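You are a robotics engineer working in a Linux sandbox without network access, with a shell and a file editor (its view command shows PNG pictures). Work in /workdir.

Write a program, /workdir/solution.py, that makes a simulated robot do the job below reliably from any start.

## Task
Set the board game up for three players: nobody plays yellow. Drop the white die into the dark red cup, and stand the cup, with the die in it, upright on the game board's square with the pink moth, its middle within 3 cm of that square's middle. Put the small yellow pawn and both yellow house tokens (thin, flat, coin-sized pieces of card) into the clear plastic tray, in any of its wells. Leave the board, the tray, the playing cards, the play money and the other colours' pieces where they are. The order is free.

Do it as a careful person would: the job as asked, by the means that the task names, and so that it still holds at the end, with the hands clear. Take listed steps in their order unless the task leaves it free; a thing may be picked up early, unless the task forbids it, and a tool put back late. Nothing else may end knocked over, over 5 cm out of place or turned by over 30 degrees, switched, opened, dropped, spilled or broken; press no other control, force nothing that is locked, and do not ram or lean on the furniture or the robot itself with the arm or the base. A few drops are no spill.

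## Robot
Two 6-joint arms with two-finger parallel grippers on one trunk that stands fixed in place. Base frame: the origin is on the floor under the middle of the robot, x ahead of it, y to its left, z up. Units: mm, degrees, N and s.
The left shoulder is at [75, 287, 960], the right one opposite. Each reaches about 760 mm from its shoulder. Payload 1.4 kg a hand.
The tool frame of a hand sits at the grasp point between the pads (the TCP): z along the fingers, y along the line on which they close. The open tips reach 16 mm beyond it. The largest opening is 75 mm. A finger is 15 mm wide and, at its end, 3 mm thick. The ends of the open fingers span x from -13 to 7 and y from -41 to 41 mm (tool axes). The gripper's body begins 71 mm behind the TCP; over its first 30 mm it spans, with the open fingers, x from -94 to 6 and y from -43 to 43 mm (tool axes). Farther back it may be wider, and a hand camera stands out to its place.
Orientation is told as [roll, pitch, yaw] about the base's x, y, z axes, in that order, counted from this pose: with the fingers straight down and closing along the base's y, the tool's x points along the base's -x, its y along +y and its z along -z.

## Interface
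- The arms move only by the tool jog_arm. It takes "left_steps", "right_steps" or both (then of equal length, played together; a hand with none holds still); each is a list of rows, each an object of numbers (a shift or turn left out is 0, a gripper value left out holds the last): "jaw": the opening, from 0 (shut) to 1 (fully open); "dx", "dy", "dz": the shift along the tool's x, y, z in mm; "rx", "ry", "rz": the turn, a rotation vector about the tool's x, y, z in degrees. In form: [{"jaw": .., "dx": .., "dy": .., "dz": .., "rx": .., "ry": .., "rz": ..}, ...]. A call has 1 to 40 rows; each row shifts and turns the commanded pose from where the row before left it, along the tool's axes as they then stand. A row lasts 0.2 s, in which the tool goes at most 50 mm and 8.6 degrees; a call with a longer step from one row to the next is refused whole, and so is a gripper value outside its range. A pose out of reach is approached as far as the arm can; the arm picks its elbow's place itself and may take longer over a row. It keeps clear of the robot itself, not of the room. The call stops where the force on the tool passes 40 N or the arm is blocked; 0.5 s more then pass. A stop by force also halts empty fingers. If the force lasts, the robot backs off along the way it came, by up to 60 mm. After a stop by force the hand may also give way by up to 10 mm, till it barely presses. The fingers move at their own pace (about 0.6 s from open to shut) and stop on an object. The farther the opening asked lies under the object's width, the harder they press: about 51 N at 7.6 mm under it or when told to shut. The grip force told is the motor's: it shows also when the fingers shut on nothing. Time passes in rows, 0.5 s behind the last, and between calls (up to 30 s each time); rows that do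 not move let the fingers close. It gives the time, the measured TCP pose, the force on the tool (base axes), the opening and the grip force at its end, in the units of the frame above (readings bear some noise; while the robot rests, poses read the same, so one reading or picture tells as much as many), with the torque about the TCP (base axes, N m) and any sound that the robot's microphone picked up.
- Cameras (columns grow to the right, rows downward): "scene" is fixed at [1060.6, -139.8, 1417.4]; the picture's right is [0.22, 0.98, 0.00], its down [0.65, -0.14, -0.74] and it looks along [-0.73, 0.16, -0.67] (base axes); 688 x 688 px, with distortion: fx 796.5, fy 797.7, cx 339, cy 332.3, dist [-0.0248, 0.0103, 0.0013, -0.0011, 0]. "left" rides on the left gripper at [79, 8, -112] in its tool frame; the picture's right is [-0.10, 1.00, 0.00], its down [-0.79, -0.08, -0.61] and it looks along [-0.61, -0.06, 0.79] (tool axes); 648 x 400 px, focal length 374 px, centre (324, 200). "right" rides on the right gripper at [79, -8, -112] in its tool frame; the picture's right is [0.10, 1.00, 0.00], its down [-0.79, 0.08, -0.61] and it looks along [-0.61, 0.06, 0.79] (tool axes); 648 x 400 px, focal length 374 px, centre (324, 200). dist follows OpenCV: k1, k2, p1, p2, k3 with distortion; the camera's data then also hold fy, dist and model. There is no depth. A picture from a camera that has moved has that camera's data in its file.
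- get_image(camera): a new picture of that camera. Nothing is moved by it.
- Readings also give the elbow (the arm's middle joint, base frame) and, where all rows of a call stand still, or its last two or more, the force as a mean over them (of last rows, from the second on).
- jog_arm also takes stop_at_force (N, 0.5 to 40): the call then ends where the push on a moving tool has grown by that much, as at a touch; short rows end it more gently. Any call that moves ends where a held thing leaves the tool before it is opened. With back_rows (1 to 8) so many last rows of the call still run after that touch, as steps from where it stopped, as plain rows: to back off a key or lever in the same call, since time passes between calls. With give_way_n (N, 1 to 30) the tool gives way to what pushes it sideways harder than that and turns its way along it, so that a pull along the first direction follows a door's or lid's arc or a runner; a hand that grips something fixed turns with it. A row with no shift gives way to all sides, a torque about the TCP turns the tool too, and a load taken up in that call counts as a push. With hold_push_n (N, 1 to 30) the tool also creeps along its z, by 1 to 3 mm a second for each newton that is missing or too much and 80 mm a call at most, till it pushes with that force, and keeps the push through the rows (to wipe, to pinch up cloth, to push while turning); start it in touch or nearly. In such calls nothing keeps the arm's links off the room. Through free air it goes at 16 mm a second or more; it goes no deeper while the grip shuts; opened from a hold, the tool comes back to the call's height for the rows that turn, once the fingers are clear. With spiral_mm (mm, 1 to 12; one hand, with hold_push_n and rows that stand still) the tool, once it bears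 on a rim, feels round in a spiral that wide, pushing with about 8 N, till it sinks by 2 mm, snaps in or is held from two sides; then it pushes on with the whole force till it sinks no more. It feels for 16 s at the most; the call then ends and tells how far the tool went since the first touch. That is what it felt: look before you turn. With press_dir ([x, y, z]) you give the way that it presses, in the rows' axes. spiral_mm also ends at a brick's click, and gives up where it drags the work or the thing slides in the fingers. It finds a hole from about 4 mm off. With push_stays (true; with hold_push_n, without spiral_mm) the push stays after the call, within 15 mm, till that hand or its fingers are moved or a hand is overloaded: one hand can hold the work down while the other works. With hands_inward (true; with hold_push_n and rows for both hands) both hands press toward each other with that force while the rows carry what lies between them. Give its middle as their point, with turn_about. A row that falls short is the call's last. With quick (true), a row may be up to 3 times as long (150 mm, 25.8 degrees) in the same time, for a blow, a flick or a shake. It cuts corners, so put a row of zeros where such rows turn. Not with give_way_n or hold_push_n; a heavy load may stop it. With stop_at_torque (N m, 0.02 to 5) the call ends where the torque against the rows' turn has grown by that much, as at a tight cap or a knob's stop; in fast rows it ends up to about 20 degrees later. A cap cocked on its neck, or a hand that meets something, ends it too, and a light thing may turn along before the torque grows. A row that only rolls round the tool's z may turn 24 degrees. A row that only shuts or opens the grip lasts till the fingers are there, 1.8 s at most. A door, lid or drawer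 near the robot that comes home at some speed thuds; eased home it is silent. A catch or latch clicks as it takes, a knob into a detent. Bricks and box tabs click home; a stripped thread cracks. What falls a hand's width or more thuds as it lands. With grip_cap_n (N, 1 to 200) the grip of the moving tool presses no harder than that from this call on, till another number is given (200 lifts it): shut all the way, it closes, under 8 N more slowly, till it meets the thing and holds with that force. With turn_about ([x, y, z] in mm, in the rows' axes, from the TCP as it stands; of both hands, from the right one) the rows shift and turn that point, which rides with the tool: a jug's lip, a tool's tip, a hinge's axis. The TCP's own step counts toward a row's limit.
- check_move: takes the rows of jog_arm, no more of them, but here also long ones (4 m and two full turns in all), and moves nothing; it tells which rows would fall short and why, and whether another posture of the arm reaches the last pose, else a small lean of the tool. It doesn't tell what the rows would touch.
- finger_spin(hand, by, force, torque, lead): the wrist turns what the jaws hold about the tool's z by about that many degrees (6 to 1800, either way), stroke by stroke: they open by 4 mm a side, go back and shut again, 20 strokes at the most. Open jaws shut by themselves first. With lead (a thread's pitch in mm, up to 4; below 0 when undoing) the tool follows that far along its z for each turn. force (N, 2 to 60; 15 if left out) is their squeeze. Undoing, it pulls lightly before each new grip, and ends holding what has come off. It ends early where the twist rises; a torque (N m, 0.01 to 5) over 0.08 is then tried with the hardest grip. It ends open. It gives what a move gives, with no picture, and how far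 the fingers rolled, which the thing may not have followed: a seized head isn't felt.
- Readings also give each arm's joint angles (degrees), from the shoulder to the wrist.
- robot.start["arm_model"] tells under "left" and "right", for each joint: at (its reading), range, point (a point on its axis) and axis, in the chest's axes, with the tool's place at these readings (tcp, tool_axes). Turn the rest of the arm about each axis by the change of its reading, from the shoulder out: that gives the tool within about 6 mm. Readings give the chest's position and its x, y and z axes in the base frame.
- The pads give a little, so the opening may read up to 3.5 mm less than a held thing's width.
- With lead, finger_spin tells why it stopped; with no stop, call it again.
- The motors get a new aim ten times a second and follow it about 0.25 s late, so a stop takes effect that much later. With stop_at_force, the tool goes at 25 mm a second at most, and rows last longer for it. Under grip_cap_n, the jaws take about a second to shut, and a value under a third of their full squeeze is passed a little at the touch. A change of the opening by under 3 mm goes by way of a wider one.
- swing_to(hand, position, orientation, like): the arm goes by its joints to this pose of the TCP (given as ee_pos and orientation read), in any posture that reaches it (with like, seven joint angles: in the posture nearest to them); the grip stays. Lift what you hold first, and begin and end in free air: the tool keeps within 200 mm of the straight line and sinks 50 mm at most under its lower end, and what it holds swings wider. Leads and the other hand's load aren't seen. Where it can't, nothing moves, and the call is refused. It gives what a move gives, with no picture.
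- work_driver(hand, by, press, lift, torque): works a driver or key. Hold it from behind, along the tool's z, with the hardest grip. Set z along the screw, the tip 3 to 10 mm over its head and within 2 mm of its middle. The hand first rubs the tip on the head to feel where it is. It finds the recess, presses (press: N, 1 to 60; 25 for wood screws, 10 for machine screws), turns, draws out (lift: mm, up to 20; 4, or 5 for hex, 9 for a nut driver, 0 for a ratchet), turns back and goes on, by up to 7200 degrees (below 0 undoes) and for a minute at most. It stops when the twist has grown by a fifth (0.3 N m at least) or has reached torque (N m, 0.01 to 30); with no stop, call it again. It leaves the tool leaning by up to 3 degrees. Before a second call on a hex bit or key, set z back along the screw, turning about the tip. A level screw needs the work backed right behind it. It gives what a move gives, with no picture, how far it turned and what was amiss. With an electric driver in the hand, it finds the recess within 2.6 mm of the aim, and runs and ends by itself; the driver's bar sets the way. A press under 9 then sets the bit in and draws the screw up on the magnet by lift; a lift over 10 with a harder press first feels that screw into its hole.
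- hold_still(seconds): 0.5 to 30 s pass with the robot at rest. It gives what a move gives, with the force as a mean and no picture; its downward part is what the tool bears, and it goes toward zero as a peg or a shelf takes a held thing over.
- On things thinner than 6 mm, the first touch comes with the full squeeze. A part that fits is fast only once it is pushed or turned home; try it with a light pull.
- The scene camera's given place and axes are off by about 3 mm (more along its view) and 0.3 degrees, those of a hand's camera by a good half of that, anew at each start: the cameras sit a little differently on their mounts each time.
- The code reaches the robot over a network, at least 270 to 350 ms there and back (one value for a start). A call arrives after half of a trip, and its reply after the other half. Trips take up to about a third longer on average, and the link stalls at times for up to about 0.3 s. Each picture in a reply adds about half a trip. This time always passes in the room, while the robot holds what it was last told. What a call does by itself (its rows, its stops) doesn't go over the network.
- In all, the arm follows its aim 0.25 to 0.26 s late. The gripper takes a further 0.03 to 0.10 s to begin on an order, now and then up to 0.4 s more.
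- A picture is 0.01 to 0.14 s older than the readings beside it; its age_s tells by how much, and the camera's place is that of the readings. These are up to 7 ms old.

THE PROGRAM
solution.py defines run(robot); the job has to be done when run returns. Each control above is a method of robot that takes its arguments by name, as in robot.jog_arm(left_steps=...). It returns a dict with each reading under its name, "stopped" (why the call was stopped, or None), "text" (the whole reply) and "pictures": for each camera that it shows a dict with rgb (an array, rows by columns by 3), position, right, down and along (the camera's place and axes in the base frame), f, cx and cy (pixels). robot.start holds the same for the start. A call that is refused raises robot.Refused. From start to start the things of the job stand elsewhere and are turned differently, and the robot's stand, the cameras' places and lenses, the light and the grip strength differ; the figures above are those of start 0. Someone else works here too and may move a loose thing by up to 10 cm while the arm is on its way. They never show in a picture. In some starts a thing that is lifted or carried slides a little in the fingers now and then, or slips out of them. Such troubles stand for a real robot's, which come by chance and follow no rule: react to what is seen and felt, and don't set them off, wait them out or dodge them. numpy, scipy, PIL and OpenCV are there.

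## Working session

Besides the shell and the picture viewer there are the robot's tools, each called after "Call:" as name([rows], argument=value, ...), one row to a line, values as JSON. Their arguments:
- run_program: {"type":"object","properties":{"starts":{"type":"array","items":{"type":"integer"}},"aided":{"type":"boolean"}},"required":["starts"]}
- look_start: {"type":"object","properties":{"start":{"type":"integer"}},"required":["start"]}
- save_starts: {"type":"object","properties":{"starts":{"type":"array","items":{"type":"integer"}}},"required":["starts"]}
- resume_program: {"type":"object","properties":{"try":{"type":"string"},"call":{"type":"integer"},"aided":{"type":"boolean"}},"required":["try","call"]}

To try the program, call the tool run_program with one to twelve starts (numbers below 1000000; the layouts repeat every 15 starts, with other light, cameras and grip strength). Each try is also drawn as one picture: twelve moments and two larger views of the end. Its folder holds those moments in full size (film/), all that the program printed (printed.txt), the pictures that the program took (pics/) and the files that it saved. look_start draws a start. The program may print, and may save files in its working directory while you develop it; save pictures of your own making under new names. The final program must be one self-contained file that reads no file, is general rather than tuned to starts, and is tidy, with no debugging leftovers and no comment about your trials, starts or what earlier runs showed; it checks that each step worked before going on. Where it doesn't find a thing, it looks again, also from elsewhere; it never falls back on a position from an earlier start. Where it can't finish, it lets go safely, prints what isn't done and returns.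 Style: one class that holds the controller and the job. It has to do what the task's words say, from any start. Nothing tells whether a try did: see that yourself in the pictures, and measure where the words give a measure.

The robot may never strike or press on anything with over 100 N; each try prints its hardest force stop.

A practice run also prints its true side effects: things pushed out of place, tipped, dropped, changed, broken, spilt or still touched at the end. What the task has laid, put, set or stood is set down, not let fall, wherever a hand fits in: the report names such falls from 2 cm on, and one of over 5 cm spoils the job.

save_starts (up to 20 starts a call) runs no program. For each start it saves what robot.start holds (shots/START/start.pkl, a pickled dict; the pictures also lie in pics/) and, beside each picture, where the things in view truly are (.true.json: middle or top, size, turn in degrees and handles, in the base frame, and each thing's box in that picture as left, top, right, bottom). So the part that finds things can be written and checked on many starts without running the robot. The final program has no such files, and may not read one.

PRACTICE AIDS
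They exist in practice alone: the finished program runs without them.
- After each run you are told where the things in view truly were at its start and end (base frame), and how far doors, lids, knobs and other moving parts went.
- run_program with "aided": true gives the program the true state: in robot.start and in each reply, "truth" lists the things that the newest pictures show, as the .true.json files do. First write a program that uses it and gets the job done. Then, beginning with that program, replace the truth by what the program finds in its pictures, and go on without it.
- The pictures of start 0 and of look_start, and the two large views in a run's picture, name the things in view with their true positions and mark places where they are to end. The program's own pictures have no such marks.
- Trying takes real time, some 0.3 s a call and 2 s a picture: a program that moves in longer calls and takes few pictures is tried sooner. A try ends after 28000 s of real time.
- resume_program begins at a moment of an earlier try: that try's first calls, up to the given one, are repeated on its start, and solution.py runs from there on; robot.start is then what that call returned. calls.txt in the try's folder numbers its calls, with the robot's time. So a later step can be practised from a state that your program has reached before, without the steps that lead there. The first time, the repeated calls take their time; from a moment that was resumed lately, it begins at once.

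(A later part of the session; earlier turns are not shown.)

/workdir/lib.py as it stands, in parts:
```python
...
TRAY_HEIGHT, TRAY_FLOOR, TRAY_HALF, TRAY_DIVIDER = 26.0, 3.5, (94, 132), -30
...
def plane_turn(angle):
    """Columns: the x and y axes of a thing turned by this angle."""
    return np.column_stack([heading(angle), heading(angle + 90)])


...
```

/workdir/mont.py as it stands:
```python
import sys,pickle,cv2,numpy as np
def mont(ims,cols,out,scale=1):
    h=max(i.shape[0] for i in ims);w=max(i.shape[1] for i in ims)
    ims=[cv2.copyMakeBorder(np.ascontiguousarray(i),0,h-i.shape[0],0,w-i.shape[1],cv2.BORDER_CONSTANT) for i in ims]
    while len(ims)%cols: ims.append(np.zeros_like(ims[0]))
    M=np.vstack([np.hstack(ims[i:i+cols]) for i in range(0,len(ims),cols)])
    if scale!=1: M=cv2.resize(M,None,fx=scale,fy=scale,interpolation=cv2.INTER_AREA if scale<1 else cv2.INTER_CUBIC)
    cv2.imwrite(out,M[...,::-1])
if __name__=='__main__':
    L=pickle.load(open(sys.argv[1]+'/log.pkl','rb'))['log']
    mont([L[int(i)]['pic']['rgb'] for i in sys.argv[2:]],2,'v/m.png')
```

Call:
run_program(starts=[191,192,193,194,195,196,197,198,199,200,201,202])

```text
start 191: the program ran to its end; ended at 294 s after 158 calls; force stops 0; side effects: none; picture: runs/064_start191/film.png
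truly, at the start (base frame, mm): die middle [351.0, -24.0, 746.0], turned 91.0 degrees; dice cup middle [390.0, -87.0, 778.0], turned 31.0 degrees; pink moth square top [495.0, -168.0, 741.0], turned -90.0 degrees; yellow pawn middle [375.0, 103.0, 745.0], turned -90.0 degrees; clear game tray middle [570.0, 121.0, 753.0], turned -100.0 degrees; yellow house token middle [393.0, 48.0, 740.0], turned 86.0 degrees; yellow house token middle [368.0, 443.0, 740.0], turned -129.0 degrees; yellow-backed golden moth card middle [401.0, -197.0, 744.0]; yellow-backed silver whale card middle [403.0, -196.0, 746.0]; yellow-backed night moth card middle [400.0, -197.0, 743.0]; yellow-backed sand crab card middle [398.0, -199.0, 742.0]; yellow-backed purple crab card middle [394.0, -199.0, 740.0]; yellow-backed red crane card middle [403.0, -198.0, 745.0]; yellow-backed turtle card middle [396.0, -201.0, 741.0]; yellow-backed speckled hen card middle [402.0, -200.0, 744.0]; yellow-backed starfish card middle [407.0, -203.0, 742.0]
truly, at the end (base frame, mm): dice cup middle [501.0, -170.0, 778.0], turned 30.0 degrees; pink moth square top [495.0, -168.0, 741.0], turned -90.0 degrees; yellow pawn middle [599.0, 156.0, 749.0], turned -15.0 degrees; clear game tray middle [570.0, 121.0, 753.0], turned -100.0 degrees; yellow house token middle [494.0, 187.0, 744.0], turned 90.0 degrees; yellow house token middle [477.0, 94.0, 744.0], turned -134.0 degrees; blue-backed golden carp card middle [405.0, -302.0, 746.0]; blue-backed squid card middle [401.0, -307.0, 741.0]; blue-backed pink moth card middle [400.0, -297.0, 740.0]; blue-backed golden pheasant card middle [407.0, -303.0, 745.0]; blue-backed yellow fish card middle [404.0, -309.0, 742.0]; blue-backed red beetle card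 middle [406.0, -307.0, 743.0]; blue-backed blue whale card middle [403.0, -293.0, 741.0]; blue-backed brown snail card middle [408.0, -306.0, 744.0]; blue-backed green carp card middle [408.0, -298.0, 745.0]; blue-backed green snail card middle [406.0, -292.0, 742.0]
truly, parts that move: game box lid turns from 0 (shut) to 150 (open) degrees: -0 at the start, -0 to -0 on the way, -0 at the end
The game is set up for three players.

start 192: the program ran to its end; ended at 252 s after 135 calls; force stops 0; side effects: none; picture: runs/064_start192/film.png
truly, at the start (base frame, mm): die middle [447.0, -50.0, 746.0], turned -154.0 degrees; dice cup middle [433.0, -162.0, 778.0], turned 83.0 degrees; pink moth square top [545.0, -219.0, 741.0], turned -90.0 degrees; yellow pawn middle [425.0, 53.0, 745.0], turned -90.0 degrees; clear game tray middle [570.0, 60.0, 753.0], turned 0.0 degrees; yellow house token middle [388.0, 150.0, 740.0], turned 129.0 degrees; yellow house token middle [390.0, 294.0, 740.0], turned -71.0 degrees; yellow-backed golden moth card middle [450.0, -247.0, 744.0]; yellow-backed silver whale card middle [453.0, -247.0, 746.0]; yellow-backed night moth card middle [449.0, -247.0, 743.0]; yellow-backed white egret card middle [453.0, -247.0, 745.0]; yellow-backed sand crab card middle [447.0, -249.0, 742.0]; yellow-backed purple crab card middle [443.0, -249.0, 740.0]; yellow-backed red crane card middle [452.0, -248.0, 745.0]; yellow-backed turtle card middle [445.0, -251.0, 741.0]; yellow-backed speckled hen card middle [451.0, -250.0, 744.0]
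truly, at the end (base frame, mm): dice cup middle [548.0, -218.0, 778.0], turned 81.0 degrees; pink moth square top [545.0, -219.0, 741.0], turned -90.0 degrees; yellow pawn middle [561.0, 125.0, 749.0], turned -15.0 degrees; clear game tray middle [570.0, 60.0, 753.0], turned 0.0 degrees; yellow house token middle [523.0, 136.0, 744.0], turned 133.0 degrees; yellow house token middle [531.0, 93.0, 744.0], turned -75.0 degrees; blue-backed pink moth card middle [449.0, -347.0, 740.0]; blue-backed golden carp card middle [454.0, -352.0, 746.0]; blue-backed blue whale card middle [452.0, -343.0, 741.0]; blue-backed squid card middle [450.0, -357.0, 741.0]; yellow-backed purple crab card middle [443.0, -249.0, 740.0]; yellow-backed turtle card middle [445.0, -251.0, 741.0]; blue-backed golden pheasant card middle [457.0, -353.0, 745.0]; blue-backed green snail card middle [455.0, -342.0, 742.0]; blue-backed green carp card middle [457.0, -348.0, 745.0]; blue-backed yellow fish card middle [453.0, -359.0, 742.0]
The game is set up for three players.

start 193: the program ran to its end; ended at 267 s after 142 calls; force stops 0; side effects: none; picture: runs/064_start193/film.png
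truly, at the start (base frame, mm): die middle [347.0, 15.0, 746.0], turned -157.0 degrees; dice cup middle [399.0, -98.0, 778.0], turned -50.0 degrees; pink moth square top [495.0, -169.0, 741.0], turned -90.0 degrees; yellow pawn middle [375.0, 103.0, 745.0], turned -90.0 degrees; clear game tray middle [566.0, 117.0, 753.0], turned 107.0 degrees; yellow house token middle [403.0, 298.0, 740.0], turned -179.0 degrees; yellow house token middle [450.0, 314.0, 740.0], turned -151.0 degrees; yellow-backed silver whale card middle [403.0, -197.0, 746.0]; yellow-backed golden moth card middle [400.0, -197.0, 744.0]; yellow-backed white egret card middle [403.0, -197.0, 745.0]; yellow-backed night moth card middle [399.0, -197.0, 743.0]; yellow-backed sand crab card middle [397.0, -199.0, 742.0]; yellow-backed red crane card middle [402.0, -198.0, 745.0]; yellow-backed purple crab card middle [393.0, -199.0, 740.0]; yellow-backed turtle card middle [395.0, -201.0, 741.0]; yellow-backed speckled hen card middle [401.0, -200.0, 744.0]
truly, at the end (base frame, mm): dice cup middle [493.0, -175.0, 778.0], turned -56.0 degrees; pink moth square top [495.0, -168.0, 741.0], turned -90.0 degrees; yellow pawn middle [499.0, 142.0, 749.0], turned 177.0 degrees; clear game tray middle [566.0, 117.0, 753.0], turned 107.0 degrees; yellow house token middle [497.0, 96.0, 744.0], turned -179.0 degrees; yellow house token middle [468.0, 131.0, 744.0], turned -151.0 degrees; blue-backed golden carp card middle [404.0, -302.0, 746.0]; blue-backed squid card middle [400.0, -307.0, 741.0]; blue-backed pink moth card middle [399.0, -297.0, 740.0]; blue-backed golden pheasant card middle [407.0, -303.0, 745.0]; blue-backed yellow fish card middle [403.0, -309.0, 742.0]; blue-backed red beetle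 card middle [405.0, -307.0, 743.0]; blue-backed blue whale card middle [402.0, -293.0, 741.0]; blue-backed brown snail card middle [407.0, -306.0, 744.0]; blue-backed green carp card middle [407.0, -298.0, 745.0]; blue-backed green snail card middle [405.0, -292.0, 742.0]
The game is set up for three players.

start 194: the program ran to its end; ended at 262 s after 137 calls; force stops 0; side effects: none; picture: runs/064_start194/film.png
truly, at the start (base frame, mm): die middle [348.0, -27.0, 746.0], turned 31.0 degrees; dice cup middle [375.0, -123.0, 778.0], turned 169.0 degrees; pink moth square top [495.0, -218.0, 741.0], turned -90.0 degrees; yellow pawn middle [375.0, 53.0, 745.0], turned -90.0 degrees; clear game tray middle [542.0, 84.0, 753.0], turned -178.0 degrees; yellow house token middle [402.0, 242.0, 740.0], turned -14.0 degrees; yellow house token middle [404.0, 315.0, 740.0], turned -81.0 degrees; yellow-backed silver whale card middle [403.0, -246.0, 746.0]; yellow-backed golden moth card middle [401.0, -247.0, 744.0]; yellow-backed white egret card middle [404.0, -247.0, 745.0]; yellow-backed night moth card middle [400.0, -247.0, 743.0]; yellow-backed red crane card middle [403.0, -248.0, 745.0]; yellow-backed sand crab card middle [398.0, -249.0, 742.0]; yellow-backed purple crab card middle [394.0, -249.0, 740.0]; yellow-backed turtle card middle [396.0, -251.0, 741.0]; yellow-backed speckled hen card middle [402.0, -250.0, 744.0]
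truly, at the end (base frame, mm): dice cup middle [492.0, -222.0, 778.0], turned 173.0 degrees; pink moth square top [495.0, -218.0, 741.0], turned -90.0 degrees; yellow pawn middle [512.0, 7.0, 749.0], turned -43.0 degrees; clear game tray middle [542.0, 84.0, 753.0], turned -178.0 degrees; yellow house token middle [514.0, 58.0, 744.0], turned -30.0 degrees; yellow house token middle [489.0, 155.0, 744.0], turned -76.0 degrees; blue-backed golden carp card middle [405.0, -352.0, 746.0]; blue-backed pink moth card middle [400.0, -347.0, 740.0]; blue-backed blue whale card middle [403.0, -343.0, 741.0]; blue-backed squid card middle [401.0, -357.0, 741.0]; blue-backed golden pheasant card middle [407.0, -353.0, 745.0]; blue-backed green snail card middle [406.0, -342.0, 742.0]; blue-backed green carp card middle [408.0, -348.0, 745.0]; blue-backed grey heron card middle [408.0, -344.0, 744.0]; blue-backed yellow fish card middle [404.0, -359.0, 742.0]; blue-backed red beetle card middle [406.0, -357.0, 743.0]
The game is set up for three players.

start 195: the program ran to its end; ended at 252 s after 131 calls; force stops 0; side effects: none; picture: runs/064_start195/film.png
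truly, at the start (base frame, mm): die middle [458.0, -23.0, 746.0], turned -150.0 degrees; dice cup middle [424.0, -136.0, 778.0], turned 129.0 degrees; pink moth square top [545.0, -219.0, 741.0], turned -90.0 degrees; yellow pawn middle [425.0, 53.0, 745.0], turned -90.0 degrees; clear game tray middle [594.0, 152.0, 753.0], turned 90.0 degrees; yellow house token middle [427.0, 121.0, 740.0], turned -105.0 degrees; yellow house token middle [408.0, 164.0, 740.0], turned 20.0 degrees; yellow-backed purple crab card middle [443.0, -249.0, 740.0]; yellow-backed golden moth card middle [450.0, -247.0, 744.0]; yellow-backed night moth card middle [449.0, -247.0, 743.0]; yellow-backed silver whale card middle [453.0, -247.0, 746.0]; yellow-backed sand crab card middle [447.0, -249.0, 742.0]; yellow-backed turtle card middle [445.0, -251.0, 741.0]; yellow-backed red crane card middle [452.0, -248.0, 745.0]; yellow-backed speckled hen card middle [451.0, -250.0, 744.0]; yellow-backed starfish card middle [456.0, -253.0, 742.0]
truly, at the end (base frame, mm): dice cup middle [549.0, -219.0, 778.0], turned 129.0 degrees; pink moth square top [545.0, -219.0, 741.0], turned -90.0 degrees; yellow pawn middle [525.0, 118.0, 749.0], turned 147.0 degrees; clear game tray middle [594.0, 152.0, 753.0], turned 90.0 degrees; yellow house token middle [503.0, 132.0, 744.0], turned -106.0 degrees; yellow house token middle [520.0, 176.0, 744.0], turned 15.0 degrees; blue-backed pink moth card middle [449.0, -347.0, 740.0]; blue-backed golden carp card middle [454.0, -352.0, 746.0]; blue-backed blue whale card middle [452.0, -343.0, 741.0]; blue-backed squid card middle [450.0, -357.0, 741.0]; yellow-backed purple crab card middle [443.0, -249.0, 740.0]; yellow-backed turtle card middle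 [445.0, -251.0, 741.0]; blue-backed golden pheasant card middle [457.0, -353.0, 745.0]; blue-backed green snail card middle [455.0, -342.0, 742.0]; blue-backed green carp card middle [457.0, -348.0, 745.0]; blue-backed yellow fish card middle [453.0, -359.0, 742.0]
The game is set up for three players.

start 196: the program ran to its end; ended at 250 s after 131 calls; force stops 0; side effects: yellow house token was let fall 3 cm into its place; picture: runs/064_start196/film.png
truly, at the start (base frame, mm): die middle [457.0, 16.0, 746.0], turned 163.0 degrees; dice cup middle [468.0, -107.0, 778.0], turned 98.0 degrees; pink moth square top [545.0, -219.0, 741.0], turned -90.0 degrees; yellow pawn middle [425.0, 53.0, 745.0], turned -90.0 degrees; clear game tray middle [612.0, 191.0, 753.0], turned 126.0 degrees; yellow house token middle [407.0, 153.0, 740.0], turned 81.0 degrees; yellow house token middle [412.0, 309.0, 740.0], turned 82.0 degrees; yellow-backed golden moth card middle [450.0, -247.0, 744.0]; yellow-backed night moth card middle [449.0, -247.0, 743.0]; yellow-backed silver whale card middle [453.0, -247.0, 746.0]; yellow-backed purple crab card middle [443.0, -249.0, 740.0]; yellow-backed sand crab card middle [447.0, -249.0, 742.0]; yellow-backed red crane card middle [452.0, -248.0, 745.0]; yellow-backed turtle card middle [445.0, -251.0, 741.0]; yellow-backed speckled hen card middle [451.0, -250.0, 744.0]; yellow-backed starfish card middle [456.0, -253.0, 742.0]
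truly, at the end (base frame, mm): dice cup middle [540.0, -220.0, 778.0], turned 103.0 degrees; pink moth square top [545.0, -219.0, 741.0], turned -90.0 degrees; yellow pawn middle [567.0, 183.0, 749.0], turned -15.0 degrees; clear game tray middle [611.0, 191.0, 753.0], turned 126.0 degrees; yellow house token middle [518.0, 170.0, 744.0], turned 104.0 degrees; yellow house token middle [567.0, 137.0, 744.0], turned 73.0 degrees; blue-backed golden carp card middle [454.0, -352.0, 746.0]; blue-backed blue whale card middle [452.0, -343.0, 741.0]; blue-backed squid card middle [450.0, -357.0, 741.0]; blue-backed golden pheasant card middle [457.0, -353.0, 745.0]; blue-backed green snail card middle [455.0, -342.0, 742.0]; yellow-backed purple crab card middle [443.0, -249.0, 740.0]; blue-backed yellow fish card middle [453.0, -359.0, 742.0]; blue-backed green carp card middle [457.0, -348.0, 745.0]; yellow-backed turtle card middle [445.0, -251.0, 741.0]; blue-backed grey heron card middle [457.0, -344.0, 744.0]
Setback: a move ended early: stopped in row 4 (left hand): the held thing left the tool; the commanded pose is now the measured one.
The game is set up for three players.

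start 197: the program ran to its end; ended at 264 s after 139 calls; force stops 0; side effects: none; picture: runs/064_start197/film.png
truly, at the start (base frame, mm): die middle [371.0, 4.0, 746.0], turned -86.0 degrees; dice cup middle [363.0, -83.0, 778.0], turned 0.0 degrees; pink moth square top [495.0, -219.0, 741.0], turned -90.0 degrees; yellow pawn middle [375.0, 53.0, 745.0], turned -90.0 degrees; clear game tray middle [543.0, 106.0, 753.0], turned 159.0 degrees; yellow house token middle [375.0, 177.0, 740.0], turned -112.0 degrees; yellow house token middle [378.0, 275.0, 740.0], turned -34.0 degrees; yellow-backed silver whale card middle [403.0, -247.0, 746.0]; yellow-backed golden moth card middle [400.0, -247.0, 744.0]; yellow-backed white egret card middle [403.0, -247.0, 745.0]; yellow-backed night moth card middle [399.0, -247.0, 743.0]; yellow-backed red crane card middle [402.0, -248.0, 745.0]; yellow-backed sand crab card middle [397.0, -249.0, 742.0]; yellow-backed purple crab card middle [393.0, -249.0, 740.0]; yellow-backed turtle card middle [395.0, -251.0, 741.0]; yellow-backed speckled hen card middle [401.0, -250.0, 744.0]
truly, at the end (base frame, mm): dice cup middle [499.0, -216.0, 778.0], turned 1.0 degrees; pink moth square top [495.0, -219.0, 741.0], turned -90.0 degrees; yellow pawn middle [520.0, 74.0, 749.0], turned -8.0 degrees; clear game tray middle [543.0, 106.0, 753.0], turned 159.0 degrees; yellow house token middle [501.0, 101.0, 744.0], turned -105.0 degrees; yellow house token middle [484.0, 64.0, 744.0], turned -46.0 degrees; blue-backed golden carp card middle [404.0, -352.0, 746.0]; blue-backed pink moth card middle [399.0, -347.0, 740.0]; blue-backed blue whale card middle [402.0, -343.0, 741.0]; blue-backed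 squid card middle [400.0, -357.0, 741.0]; blue-backed golden pheasant card middle [407.0, -353.0, 745.0]; blue-backed green carp card middle [407.0, -348.0, 745.0]; blue-backed green snail card middle [405.0, -342.0, 742.0]; blue-backed grey heron card middle [407.0, -344.0, 744.0]; blue-backed yellow fish card middle [403.0, -359.0, 742.0]; blue-backed red beetle card middle [405.0, -357.0, 743.0]
The game is set up for three players.

start 198: the program ran to its end; ended at 347 s after 180 calls; force stops 0; side effects: none; picture: runs/064_start198/film.png
truly, at the start (base frame, mm): die middle [383.0, -22.0, 746.0], turned 19.0 degrees; dice cup middle [365.0, -142.0, 778.0], turned 155.0 degrees; pink moth square top [495.0, -219.0, 741.0], turned -90.0 degrees; yellow pawn middle [375.0, 53.0, 745.0], turned -90.0 degrees; clear game tray middle [562.0, 87.0, 753.0], turned -1.0 degrees; yellow house token middle [406.0, 180.0, 740.0], turned -148.0 degrees; yellow house token middle [400.0, 359.0, 740.0], turned -128.0 degrees; yellow-backed silver whale card middle [403.0, -247.0, 746.0]; yellow-backed white egret card middle [403.0, -247.0, 745.0]; yellow-backed golden moth card middle [400.0, -247.0, 744.0]; yellow-backed red crane card middle [402.0, -248.0, 745.0]; yellow-backed night moth card middle [399.0, -247.0, 743.0]; yellow-backed sand crab card middle [397.0, -249.0, 742.0]; yellow-backed speckled hen card middle [401.0, -250.0, 744.0]; yellow-backed purple crab card middle [393.0, -249.0, 740.0]; yellow-backed turtle card middle [395.0, -251.0, 741.0]
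truly, at the end (base frame, mm): dice cup middle [494.0, -216.0, 778.0], turned 156.0 degrees; pink moth square top [495.0, -219.0, 741.0], turned -90.0 degrees; yellow pawn middle [494.0, 112.0, 749.0], turned 75.0 degrees; clear game tray middle [562.0, 87.0, 753.0], turned -1.0 degrees; yellow house token middle [529.0, 161.0, 744.0], turned -166.0 degrees; yellow house token middle [537.0, 110.0, 744.0], turned -136.0 degrees; blue-backed golden carp card middle [404.0, -352.0, 746.0]; blue-backed pink moth card middle [399.0, -347.0, 740.0]; blue-backed blue whale card middle [402.0, -343.0, 741.0]; blue-backed squid card middle [400.0, -357.0, 741.0]; blue-backed golden pheasant card middle [407.0, -353.0, 745.0]; blue-backed green snail card middle [405.0, -342.0, 742.0]; blue-backed green carp card middle [407.0, -348.0, 745.0]; yellow-backed turtle card middle [395.0, -251.0, 741.0]; blue-backed grey heron card middle [407.0, -344.0, 744.0]; yellow-backed purple crab card middle [393.0, -249.0, 740.0]
Setback: the token is not in the fingers.
Setback: a move ended early: stopped in row 5 (left hand): the held thing left the tool; the commanded pose is now the measured one.
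The game is set up for three players.

start 199: the program ran to its end; ended at 247 s after 132 calls; force stops 0; side effects: none; picture: runs/064_start199/film.png
truly, at the start (base frame, mm): die middle [449.0, 37.0, 746.0], turned -177.0 degrees; dice cup middle [476.0, -171.0, 778.0], turned -174.0 degrees; pink moth square top [595.0, -219.0, 741.0], turned -90.0 degrees; yellow pawn middle [475.0, 53.0, 745.0], turned -90.0 degrees; clear game tray middle [672.0, 171.0, 753.0], turned 134.0 degrees; yellow house token middle [488.0, 227.0, 740.0], turned 43.0 degrees; yellow house token middle [453.0, 185.0, 740.0], turned -43.0 degrees; yellow-backed purple crab card middle [493.0, -249.0, 740.0]; yellow-backed golden moth card middle [500.0, -247.0, 744.0]; yellow-backed night moth card middle [499.0, -247.0, 743.0]; yellow-backed sand crab card middle [497.0, -249.0, 742.0]; yellow-backed turtle card middle [495.0, -251.0, 741.0]; yellow-backed silver whale card middle [503.0, -247.0, 746.0]; yellow-backed white egret card middle [503.0, -247.0, 745.0]; yellow-backed red crane card middle [502.0, -248.0, 745.0]; yellow-backed speckled hen card middle [501.0, -250.0, 744.0]
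truly, at the end (base frame, mm): dice cup middle [599.0, -218.0, 778.0], turned -175.0 degrees; pink moth square top [595.0, -219.0, 741.0], turned -90.0 degrees; yellow pawn middle [625.0, 133.0, 749.0], turned -45.0 degrees; clear game tray middle [672.0, 171.0, 753.0], turned 134.0 degrees; yellow house token middle [636.0, 178.0, 744.0], turned 44.0 degrees; yellow house token middle [596.0, 146.0, 744.0], turned -46.0 degrees; blue-backed pink moth card middle [499.0, -347.0, 740.0]; blue-backed golden carp card middle [504.0, -352.0, 746.0]; blue-backed squid card middle [500.0, -357.0, 741.0]; blue-backed blue whale card middle [502.0, -343.0, 741.0]; yellow-backed purple crab card middle [493.0, -249.0, 740.0]; yellow-backed turtle card middle [495.0, -251.0, 741.0]; blue-backed green snail card middle [505.0, -342.0, 742.0]; blue-backed yellow fish card middle [503.0, -359.0, 742.0]; yellow-backed sand crab card middle [497.0, -249.0, 742.0]; blue-backed golden pheasant card middle [507.0, -353.0, 745.0]
The game is set up for three players.

start 200: the program ran to its end; ended at 256 s after 139 calls; force stops 0; side effects: none; picture: runs/064_start200/film.png
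truly, at the start (base frame, mm): die middle [338.0, -24.0, 746.0], turned -115.0 degrees; dice cup middle [400.0, -83.0, 778.0], turned 178.0 degrees; pink moth square top [495.0, -219.0, 741.0], turned -90.0 degrees; yellow pawn middle [375.0, 53.0, 745.0], turned -90.0 degrees; clear game tray middle [564.0, 93.0, 753.0], turned -12.0 degrees; yellow house token middle [375.0, 190.0, 740.0], turned -105.0 degrees; yellow house token middle [411.0, 344.0, 740.0], turned -18.0 degrees; yellow-backed silver whale card middle [403.0, -247.0, 746.0]; yellow-backed golden moth card middle [400.0, -247.0, 744.0]; yellow-backed night moth card middle [399.0, -247.0, 743.0]; yellow-backed red crane card middle [402.0, -248.0, 745.0]; yellow-backed sand crab card middle [397.0, -249.0, 742.0]; yellow-backed purple crab card middle [393.0, -249.0, 740.0]; yellow-backed turtle card middle [395.0, -251.0, 741.0]; yellow-backed speckled hen card middle [401.0, -250.0, 744.0]; yellow-backed starfish card middle [406.0, -253.0, 742.0]
truly, at the end (base frame, mm): dice cup middle [494.0, -221.0, 778.0], turned 178.0 degrees; pink moth square top [495.0, -219.0, 741.0], turned -90.0 degrees; yellow pawn middle [509.0, 33.0, 749.0], turned -9.0 degrees; clear game tray middle [564.0, 93.0, 753.0], turned -12.0 degrees; yellow house token middle [544.0, 173.0, 744.0], turned -105.0 degrees; yellow house token middle [531.0, 128.0, 744.0], turned -15.0 degrees; blue-backed golden carp card middle [404.0, -352.0, 746.0]; blue-backed pink moth card middle [399.0, -347.0, 740.0]; blue-backed blue whale card middle [402.0, -343.0, 741.0]; blue-backed squid card middle [400.0, -357.0, 741.0]; blue-backed golden pheasant card middle [407.0, -353.0, 745.0]; blue-backed green carp card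 middle [407.0, -348.0, 745.0]; blue-backed green snail card middle [405.0, -342.0, 742.0]; blue-backed yellow fish card middle [403.0, -359.0, 742.0]; blue-backed grey heron card middle [407.0, -344.0, 744.0]; blue-backed red beetle card middle [405.0, -357.0, 743.0]
The game is set up for three players.

start 201: the program ran to its end; ended at 409 s after 222 calls; force stops 0; side effects: none; picture: runs/064_start201/film.png
truly, at the start (base frame, mm): die middle [408.0, 30.0, 746.0], turned 131.0 degrees; dice cup middle [416.0, -109.0, 778.0], turned 149.0 degrees; pink moth square top [545.0, -168.0, 741.0], turned -90.0 degrees; yellow pawn middle [425.0, 103.0, 745.0], turned -90.0 degrees; clear game tray middle [576.0, 232.0, 753.0], turned -1.0 degrees; yellow house token middle [393.0, 76.0, 740.0], turned 171.0 degrees; yellow house token middle [447.0, 354.0, 740.0], turned 124.0 degrees; yellow-backed purple crab card middle [444.0, -199.0, 740.0]; yellow-backed golden moth card middle [451.0, -197.0, 744.0]; yellow-backed sand crab card middle [448.0, -199.0, 742.0]; yellow-backed night moth card middle [450.0, -197.0, 743.0]; yellow-backed silver whale card middle [453.0, -196.0, 746.0]; yellow-backed turtle card middle [446.0, -201.0, 741.0]; yellow-backed white egret card middle [454.0, -197.0, 745.0]; yellow-backed red crane card middle [453.0, -198.0, 745.0]; yellow-backed speckled hen card middle [452.0, -200.0, 744.0]
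truly, at the end (base frame, mm): die middle [548.0, -177.0, 751.0], turned 46.0 degrees; dice cup middle [541.0, -172.0, 778.0], turned 155.0 degrees; pink moth square top [545.0, -168.0, 741.0], turned -90.0 degrees; yellow pawn middle [499.0, 266.0, 749.0], turned 152.0 degrees; clear game tray middle [576.0, 232.0, 753.0], turned -1.0 degrees; yellow house token middle [537.0, 297.0, 744.0], turned 45.0 degrees; yellow house token middle [557.0, 257.0, 744.0], turned 136.0 degrees; blue-backed golden carp card middle [455.0, -302.0, 746.0]; blue-backed squid card middle [451.0, -307.0, 741.0]; blue-backed pink moth card middle [450.0, -297.0, 740.0]; blue-backed yellow fish card middle [454.0, -309.0, 742.0]; blue-backed golden pheasant card middle [457.0, -303.0, 745.0]; blue-backed blue whale card middle [453.0, -293.0, 741.0]; blue-backed red beetle card middle [456.0, -307.0, 743.0]; blue-backed green carp card middle [458.0, -298.0, 745.0]; blue-backed brown snail card middle [458.0, -306.0, 744.0]
Setback: a move ended early: stopped in row 5 (left hand): the held thing left the tool; the commanded pose is now the measured one.
Setback: a move ended early: stopped in row 10 (left hand): the held thing left the tool; the commanded pose is now the measured one.
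Setback: the token is not in the fingers.
The game is set up for three players.

start 202: the program ran to its end; ended at 251 s after 136 calls; force stops 0; side effects: none; picture: runs/064_start202/film.png
truly, at the start (base frame, mm): die middle [453.0, 99.0, 746.0], turned -94.0 degrees; dice cup middle [415.0, -90.0, 778.0], turned -43.0 degrees; pink moth square top [545.0, -169.0, 741.0], turned -90.0 degrees; yellow pawn middle [425.0, 103.0, 745.0], turned -90.0 degrees; clear game tray middle [618.0, 191.0, 753.0], turned -176.0 degrees; yellow house token middle [466.0, 62.0, 740.0], turned -41.0 degrees; yellow house token middle [389.0, 428.0, 740.0], turned -169.0 degrees; yellow-backed purple crab card middle [443.0, -199.0, 740.0]; yellow-backed golden moth card middle [450.0, -197.0, 744.0]; yellow-backed sand crab card middle [447.0, -199.0, 742.0]; yellow-backed night moth card middle [449.0, -197.0, 743.0]; yellow-backed silver whale card middle [453.0, -197.0, 746.0]; yellow-backed turtle card middle [445.0, -201.0, 741.0]; yellow-backed white egret card middle [453.0, -197.0, 745.0]; yellow-backed red crane card middle [452.0, -198.0, 745.0]; yellow-backed speckled hen card middle [451.0, -200.0, 744.0]
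truly, at the end (base frame, mm): die middle [543.0, -174.0, 751.0], turned -104.0 degrees; dice cup middle [541.0, -171.0, 778.0], turned -42.0 degrees; pink moth square top [545.0, -169.0, 741.0], turned -90.0 degrees; yellow pawn middle [578.0, 114.0, 749.0], turned -14.0 degrees; clear game tray middle [618.0, 191.0, 753.0], turned -176.0 degrees; yellow house token middle [574.0, 162.0, 744.0], turned -47.0 degrees; yellow house token middle [574.0, 260.0, 744.0], turned -167.0 degrees; blue-backed golden carp card middle [454.0, -302.0, 746.0]; blue-backed squid card middle [450.0, -307.0, 741.0]; blue-backed pink moth card middle [449.0, -297.0, 740.0]; blue-backed yellow fish card middle [453.0, -309.0, 742.0]; blue-backed golden pheasant card middle [457.0, -303.0, 745.0]; blue-backed blue whale card middle [452.0, -293.0, 741.0]; blue-backed red beetle card middle [455.0, -307.0, 743.0]; blue-backed green carp card middle [457.0, -298.0, 745.0]; blue-backed brown snail card middle [457.0, -306.0, 744.0]
truly, parts that move: game box lid turns from 0 (shut) to 150 (open) degrees: -0 at the start, -0 to -0 on the way, -0 at the end
The game is set up for three players.
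```

```bash
cd /workdir && cp solution.py old/solution_064.py && cp -r src old/src_064 && cat > meas.py <<'E'
import numpy as np,sys
from lib import plane_turn,TRAY_HALF
def m(n,cup,moth,tray,yaw,*ps):
    print(n,'cup off %.0f'%np.hypot(*np.subtract(cup,moth)),'inside tray rim by',[int((TRAY_HALF-np.abs((np.subtract(p,tray))@plane_turn(yaw))).min()) for p in ps])
E
python - <<'E'
from meas import m
m(191,(501,-170),(495,-168),(570,121),-100,(599,156),(494,187),(477,94))
m(192,(548,-218),(545,-219),(570,60),0,(561,125),(523,136),(531,93))
m(193,(493,-175),(495,-168),(566,117),107,(499,142),(497,96),(468,131))
m(194,(492,-222),(495,-218),(542,84),-178,(512,7),(514,58),(489,155))
m(195,(549,-219),(545,-219),(594,152),90,(525,118),(503,132),(520,176))
m(196,(540,-220),(545,-219),(611,191),126,(567,183),(518,170),(567,137))
m(197,(499,-216),(495,-219),(543,106),159,(520,74),(501,101),(484,64))
m(198,(494,-216),(495,-219),(562,87),-1,(494,112),(529,161),(537,110))
m(199,(599,-218),(595,-219),(672,171),134,(625,133),(636,178),(596,146))
m(200,(494,-221),(495,-219),(564,93),-12,(509,33),(544,173),(531,128))
m(201,(541,-172),(545,-168),(576,232),-1,(499,266),(537,297),(557,257))
m(202,(541,-171),(545,-169),(618,191),-176,(578,114),(574,162),(574,260))
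E
python chk.py 064
```

```text
191 cup off 6 inside tray rim by [54, 42, 45]
192 cup off 3 inside tray rim by [67, 47, 55]
193 cup off 7 inside tray rim by [50, 59, 42]
194 cup off 5 inside tray rim by [56, 65, 43]
195 cup off 4 inside tray rim by [59, 41, 58]
196 cup off 5 inside tray rim by [74, 44, 64]
197 cup off 5 inside tray rim by [83, 56, 53]
198 cup off 3 inside tray rim by [25, 58, 68]
199 cup off 4 inside tray rim by [71, 63, 59]
200 cup off 2 inside tray rim by [52, 57, 54]
201 cup off 6 inside tray rim by [16, 53, 74]
202 cup off 4 inside tray rim by [48, 48, 54]
```

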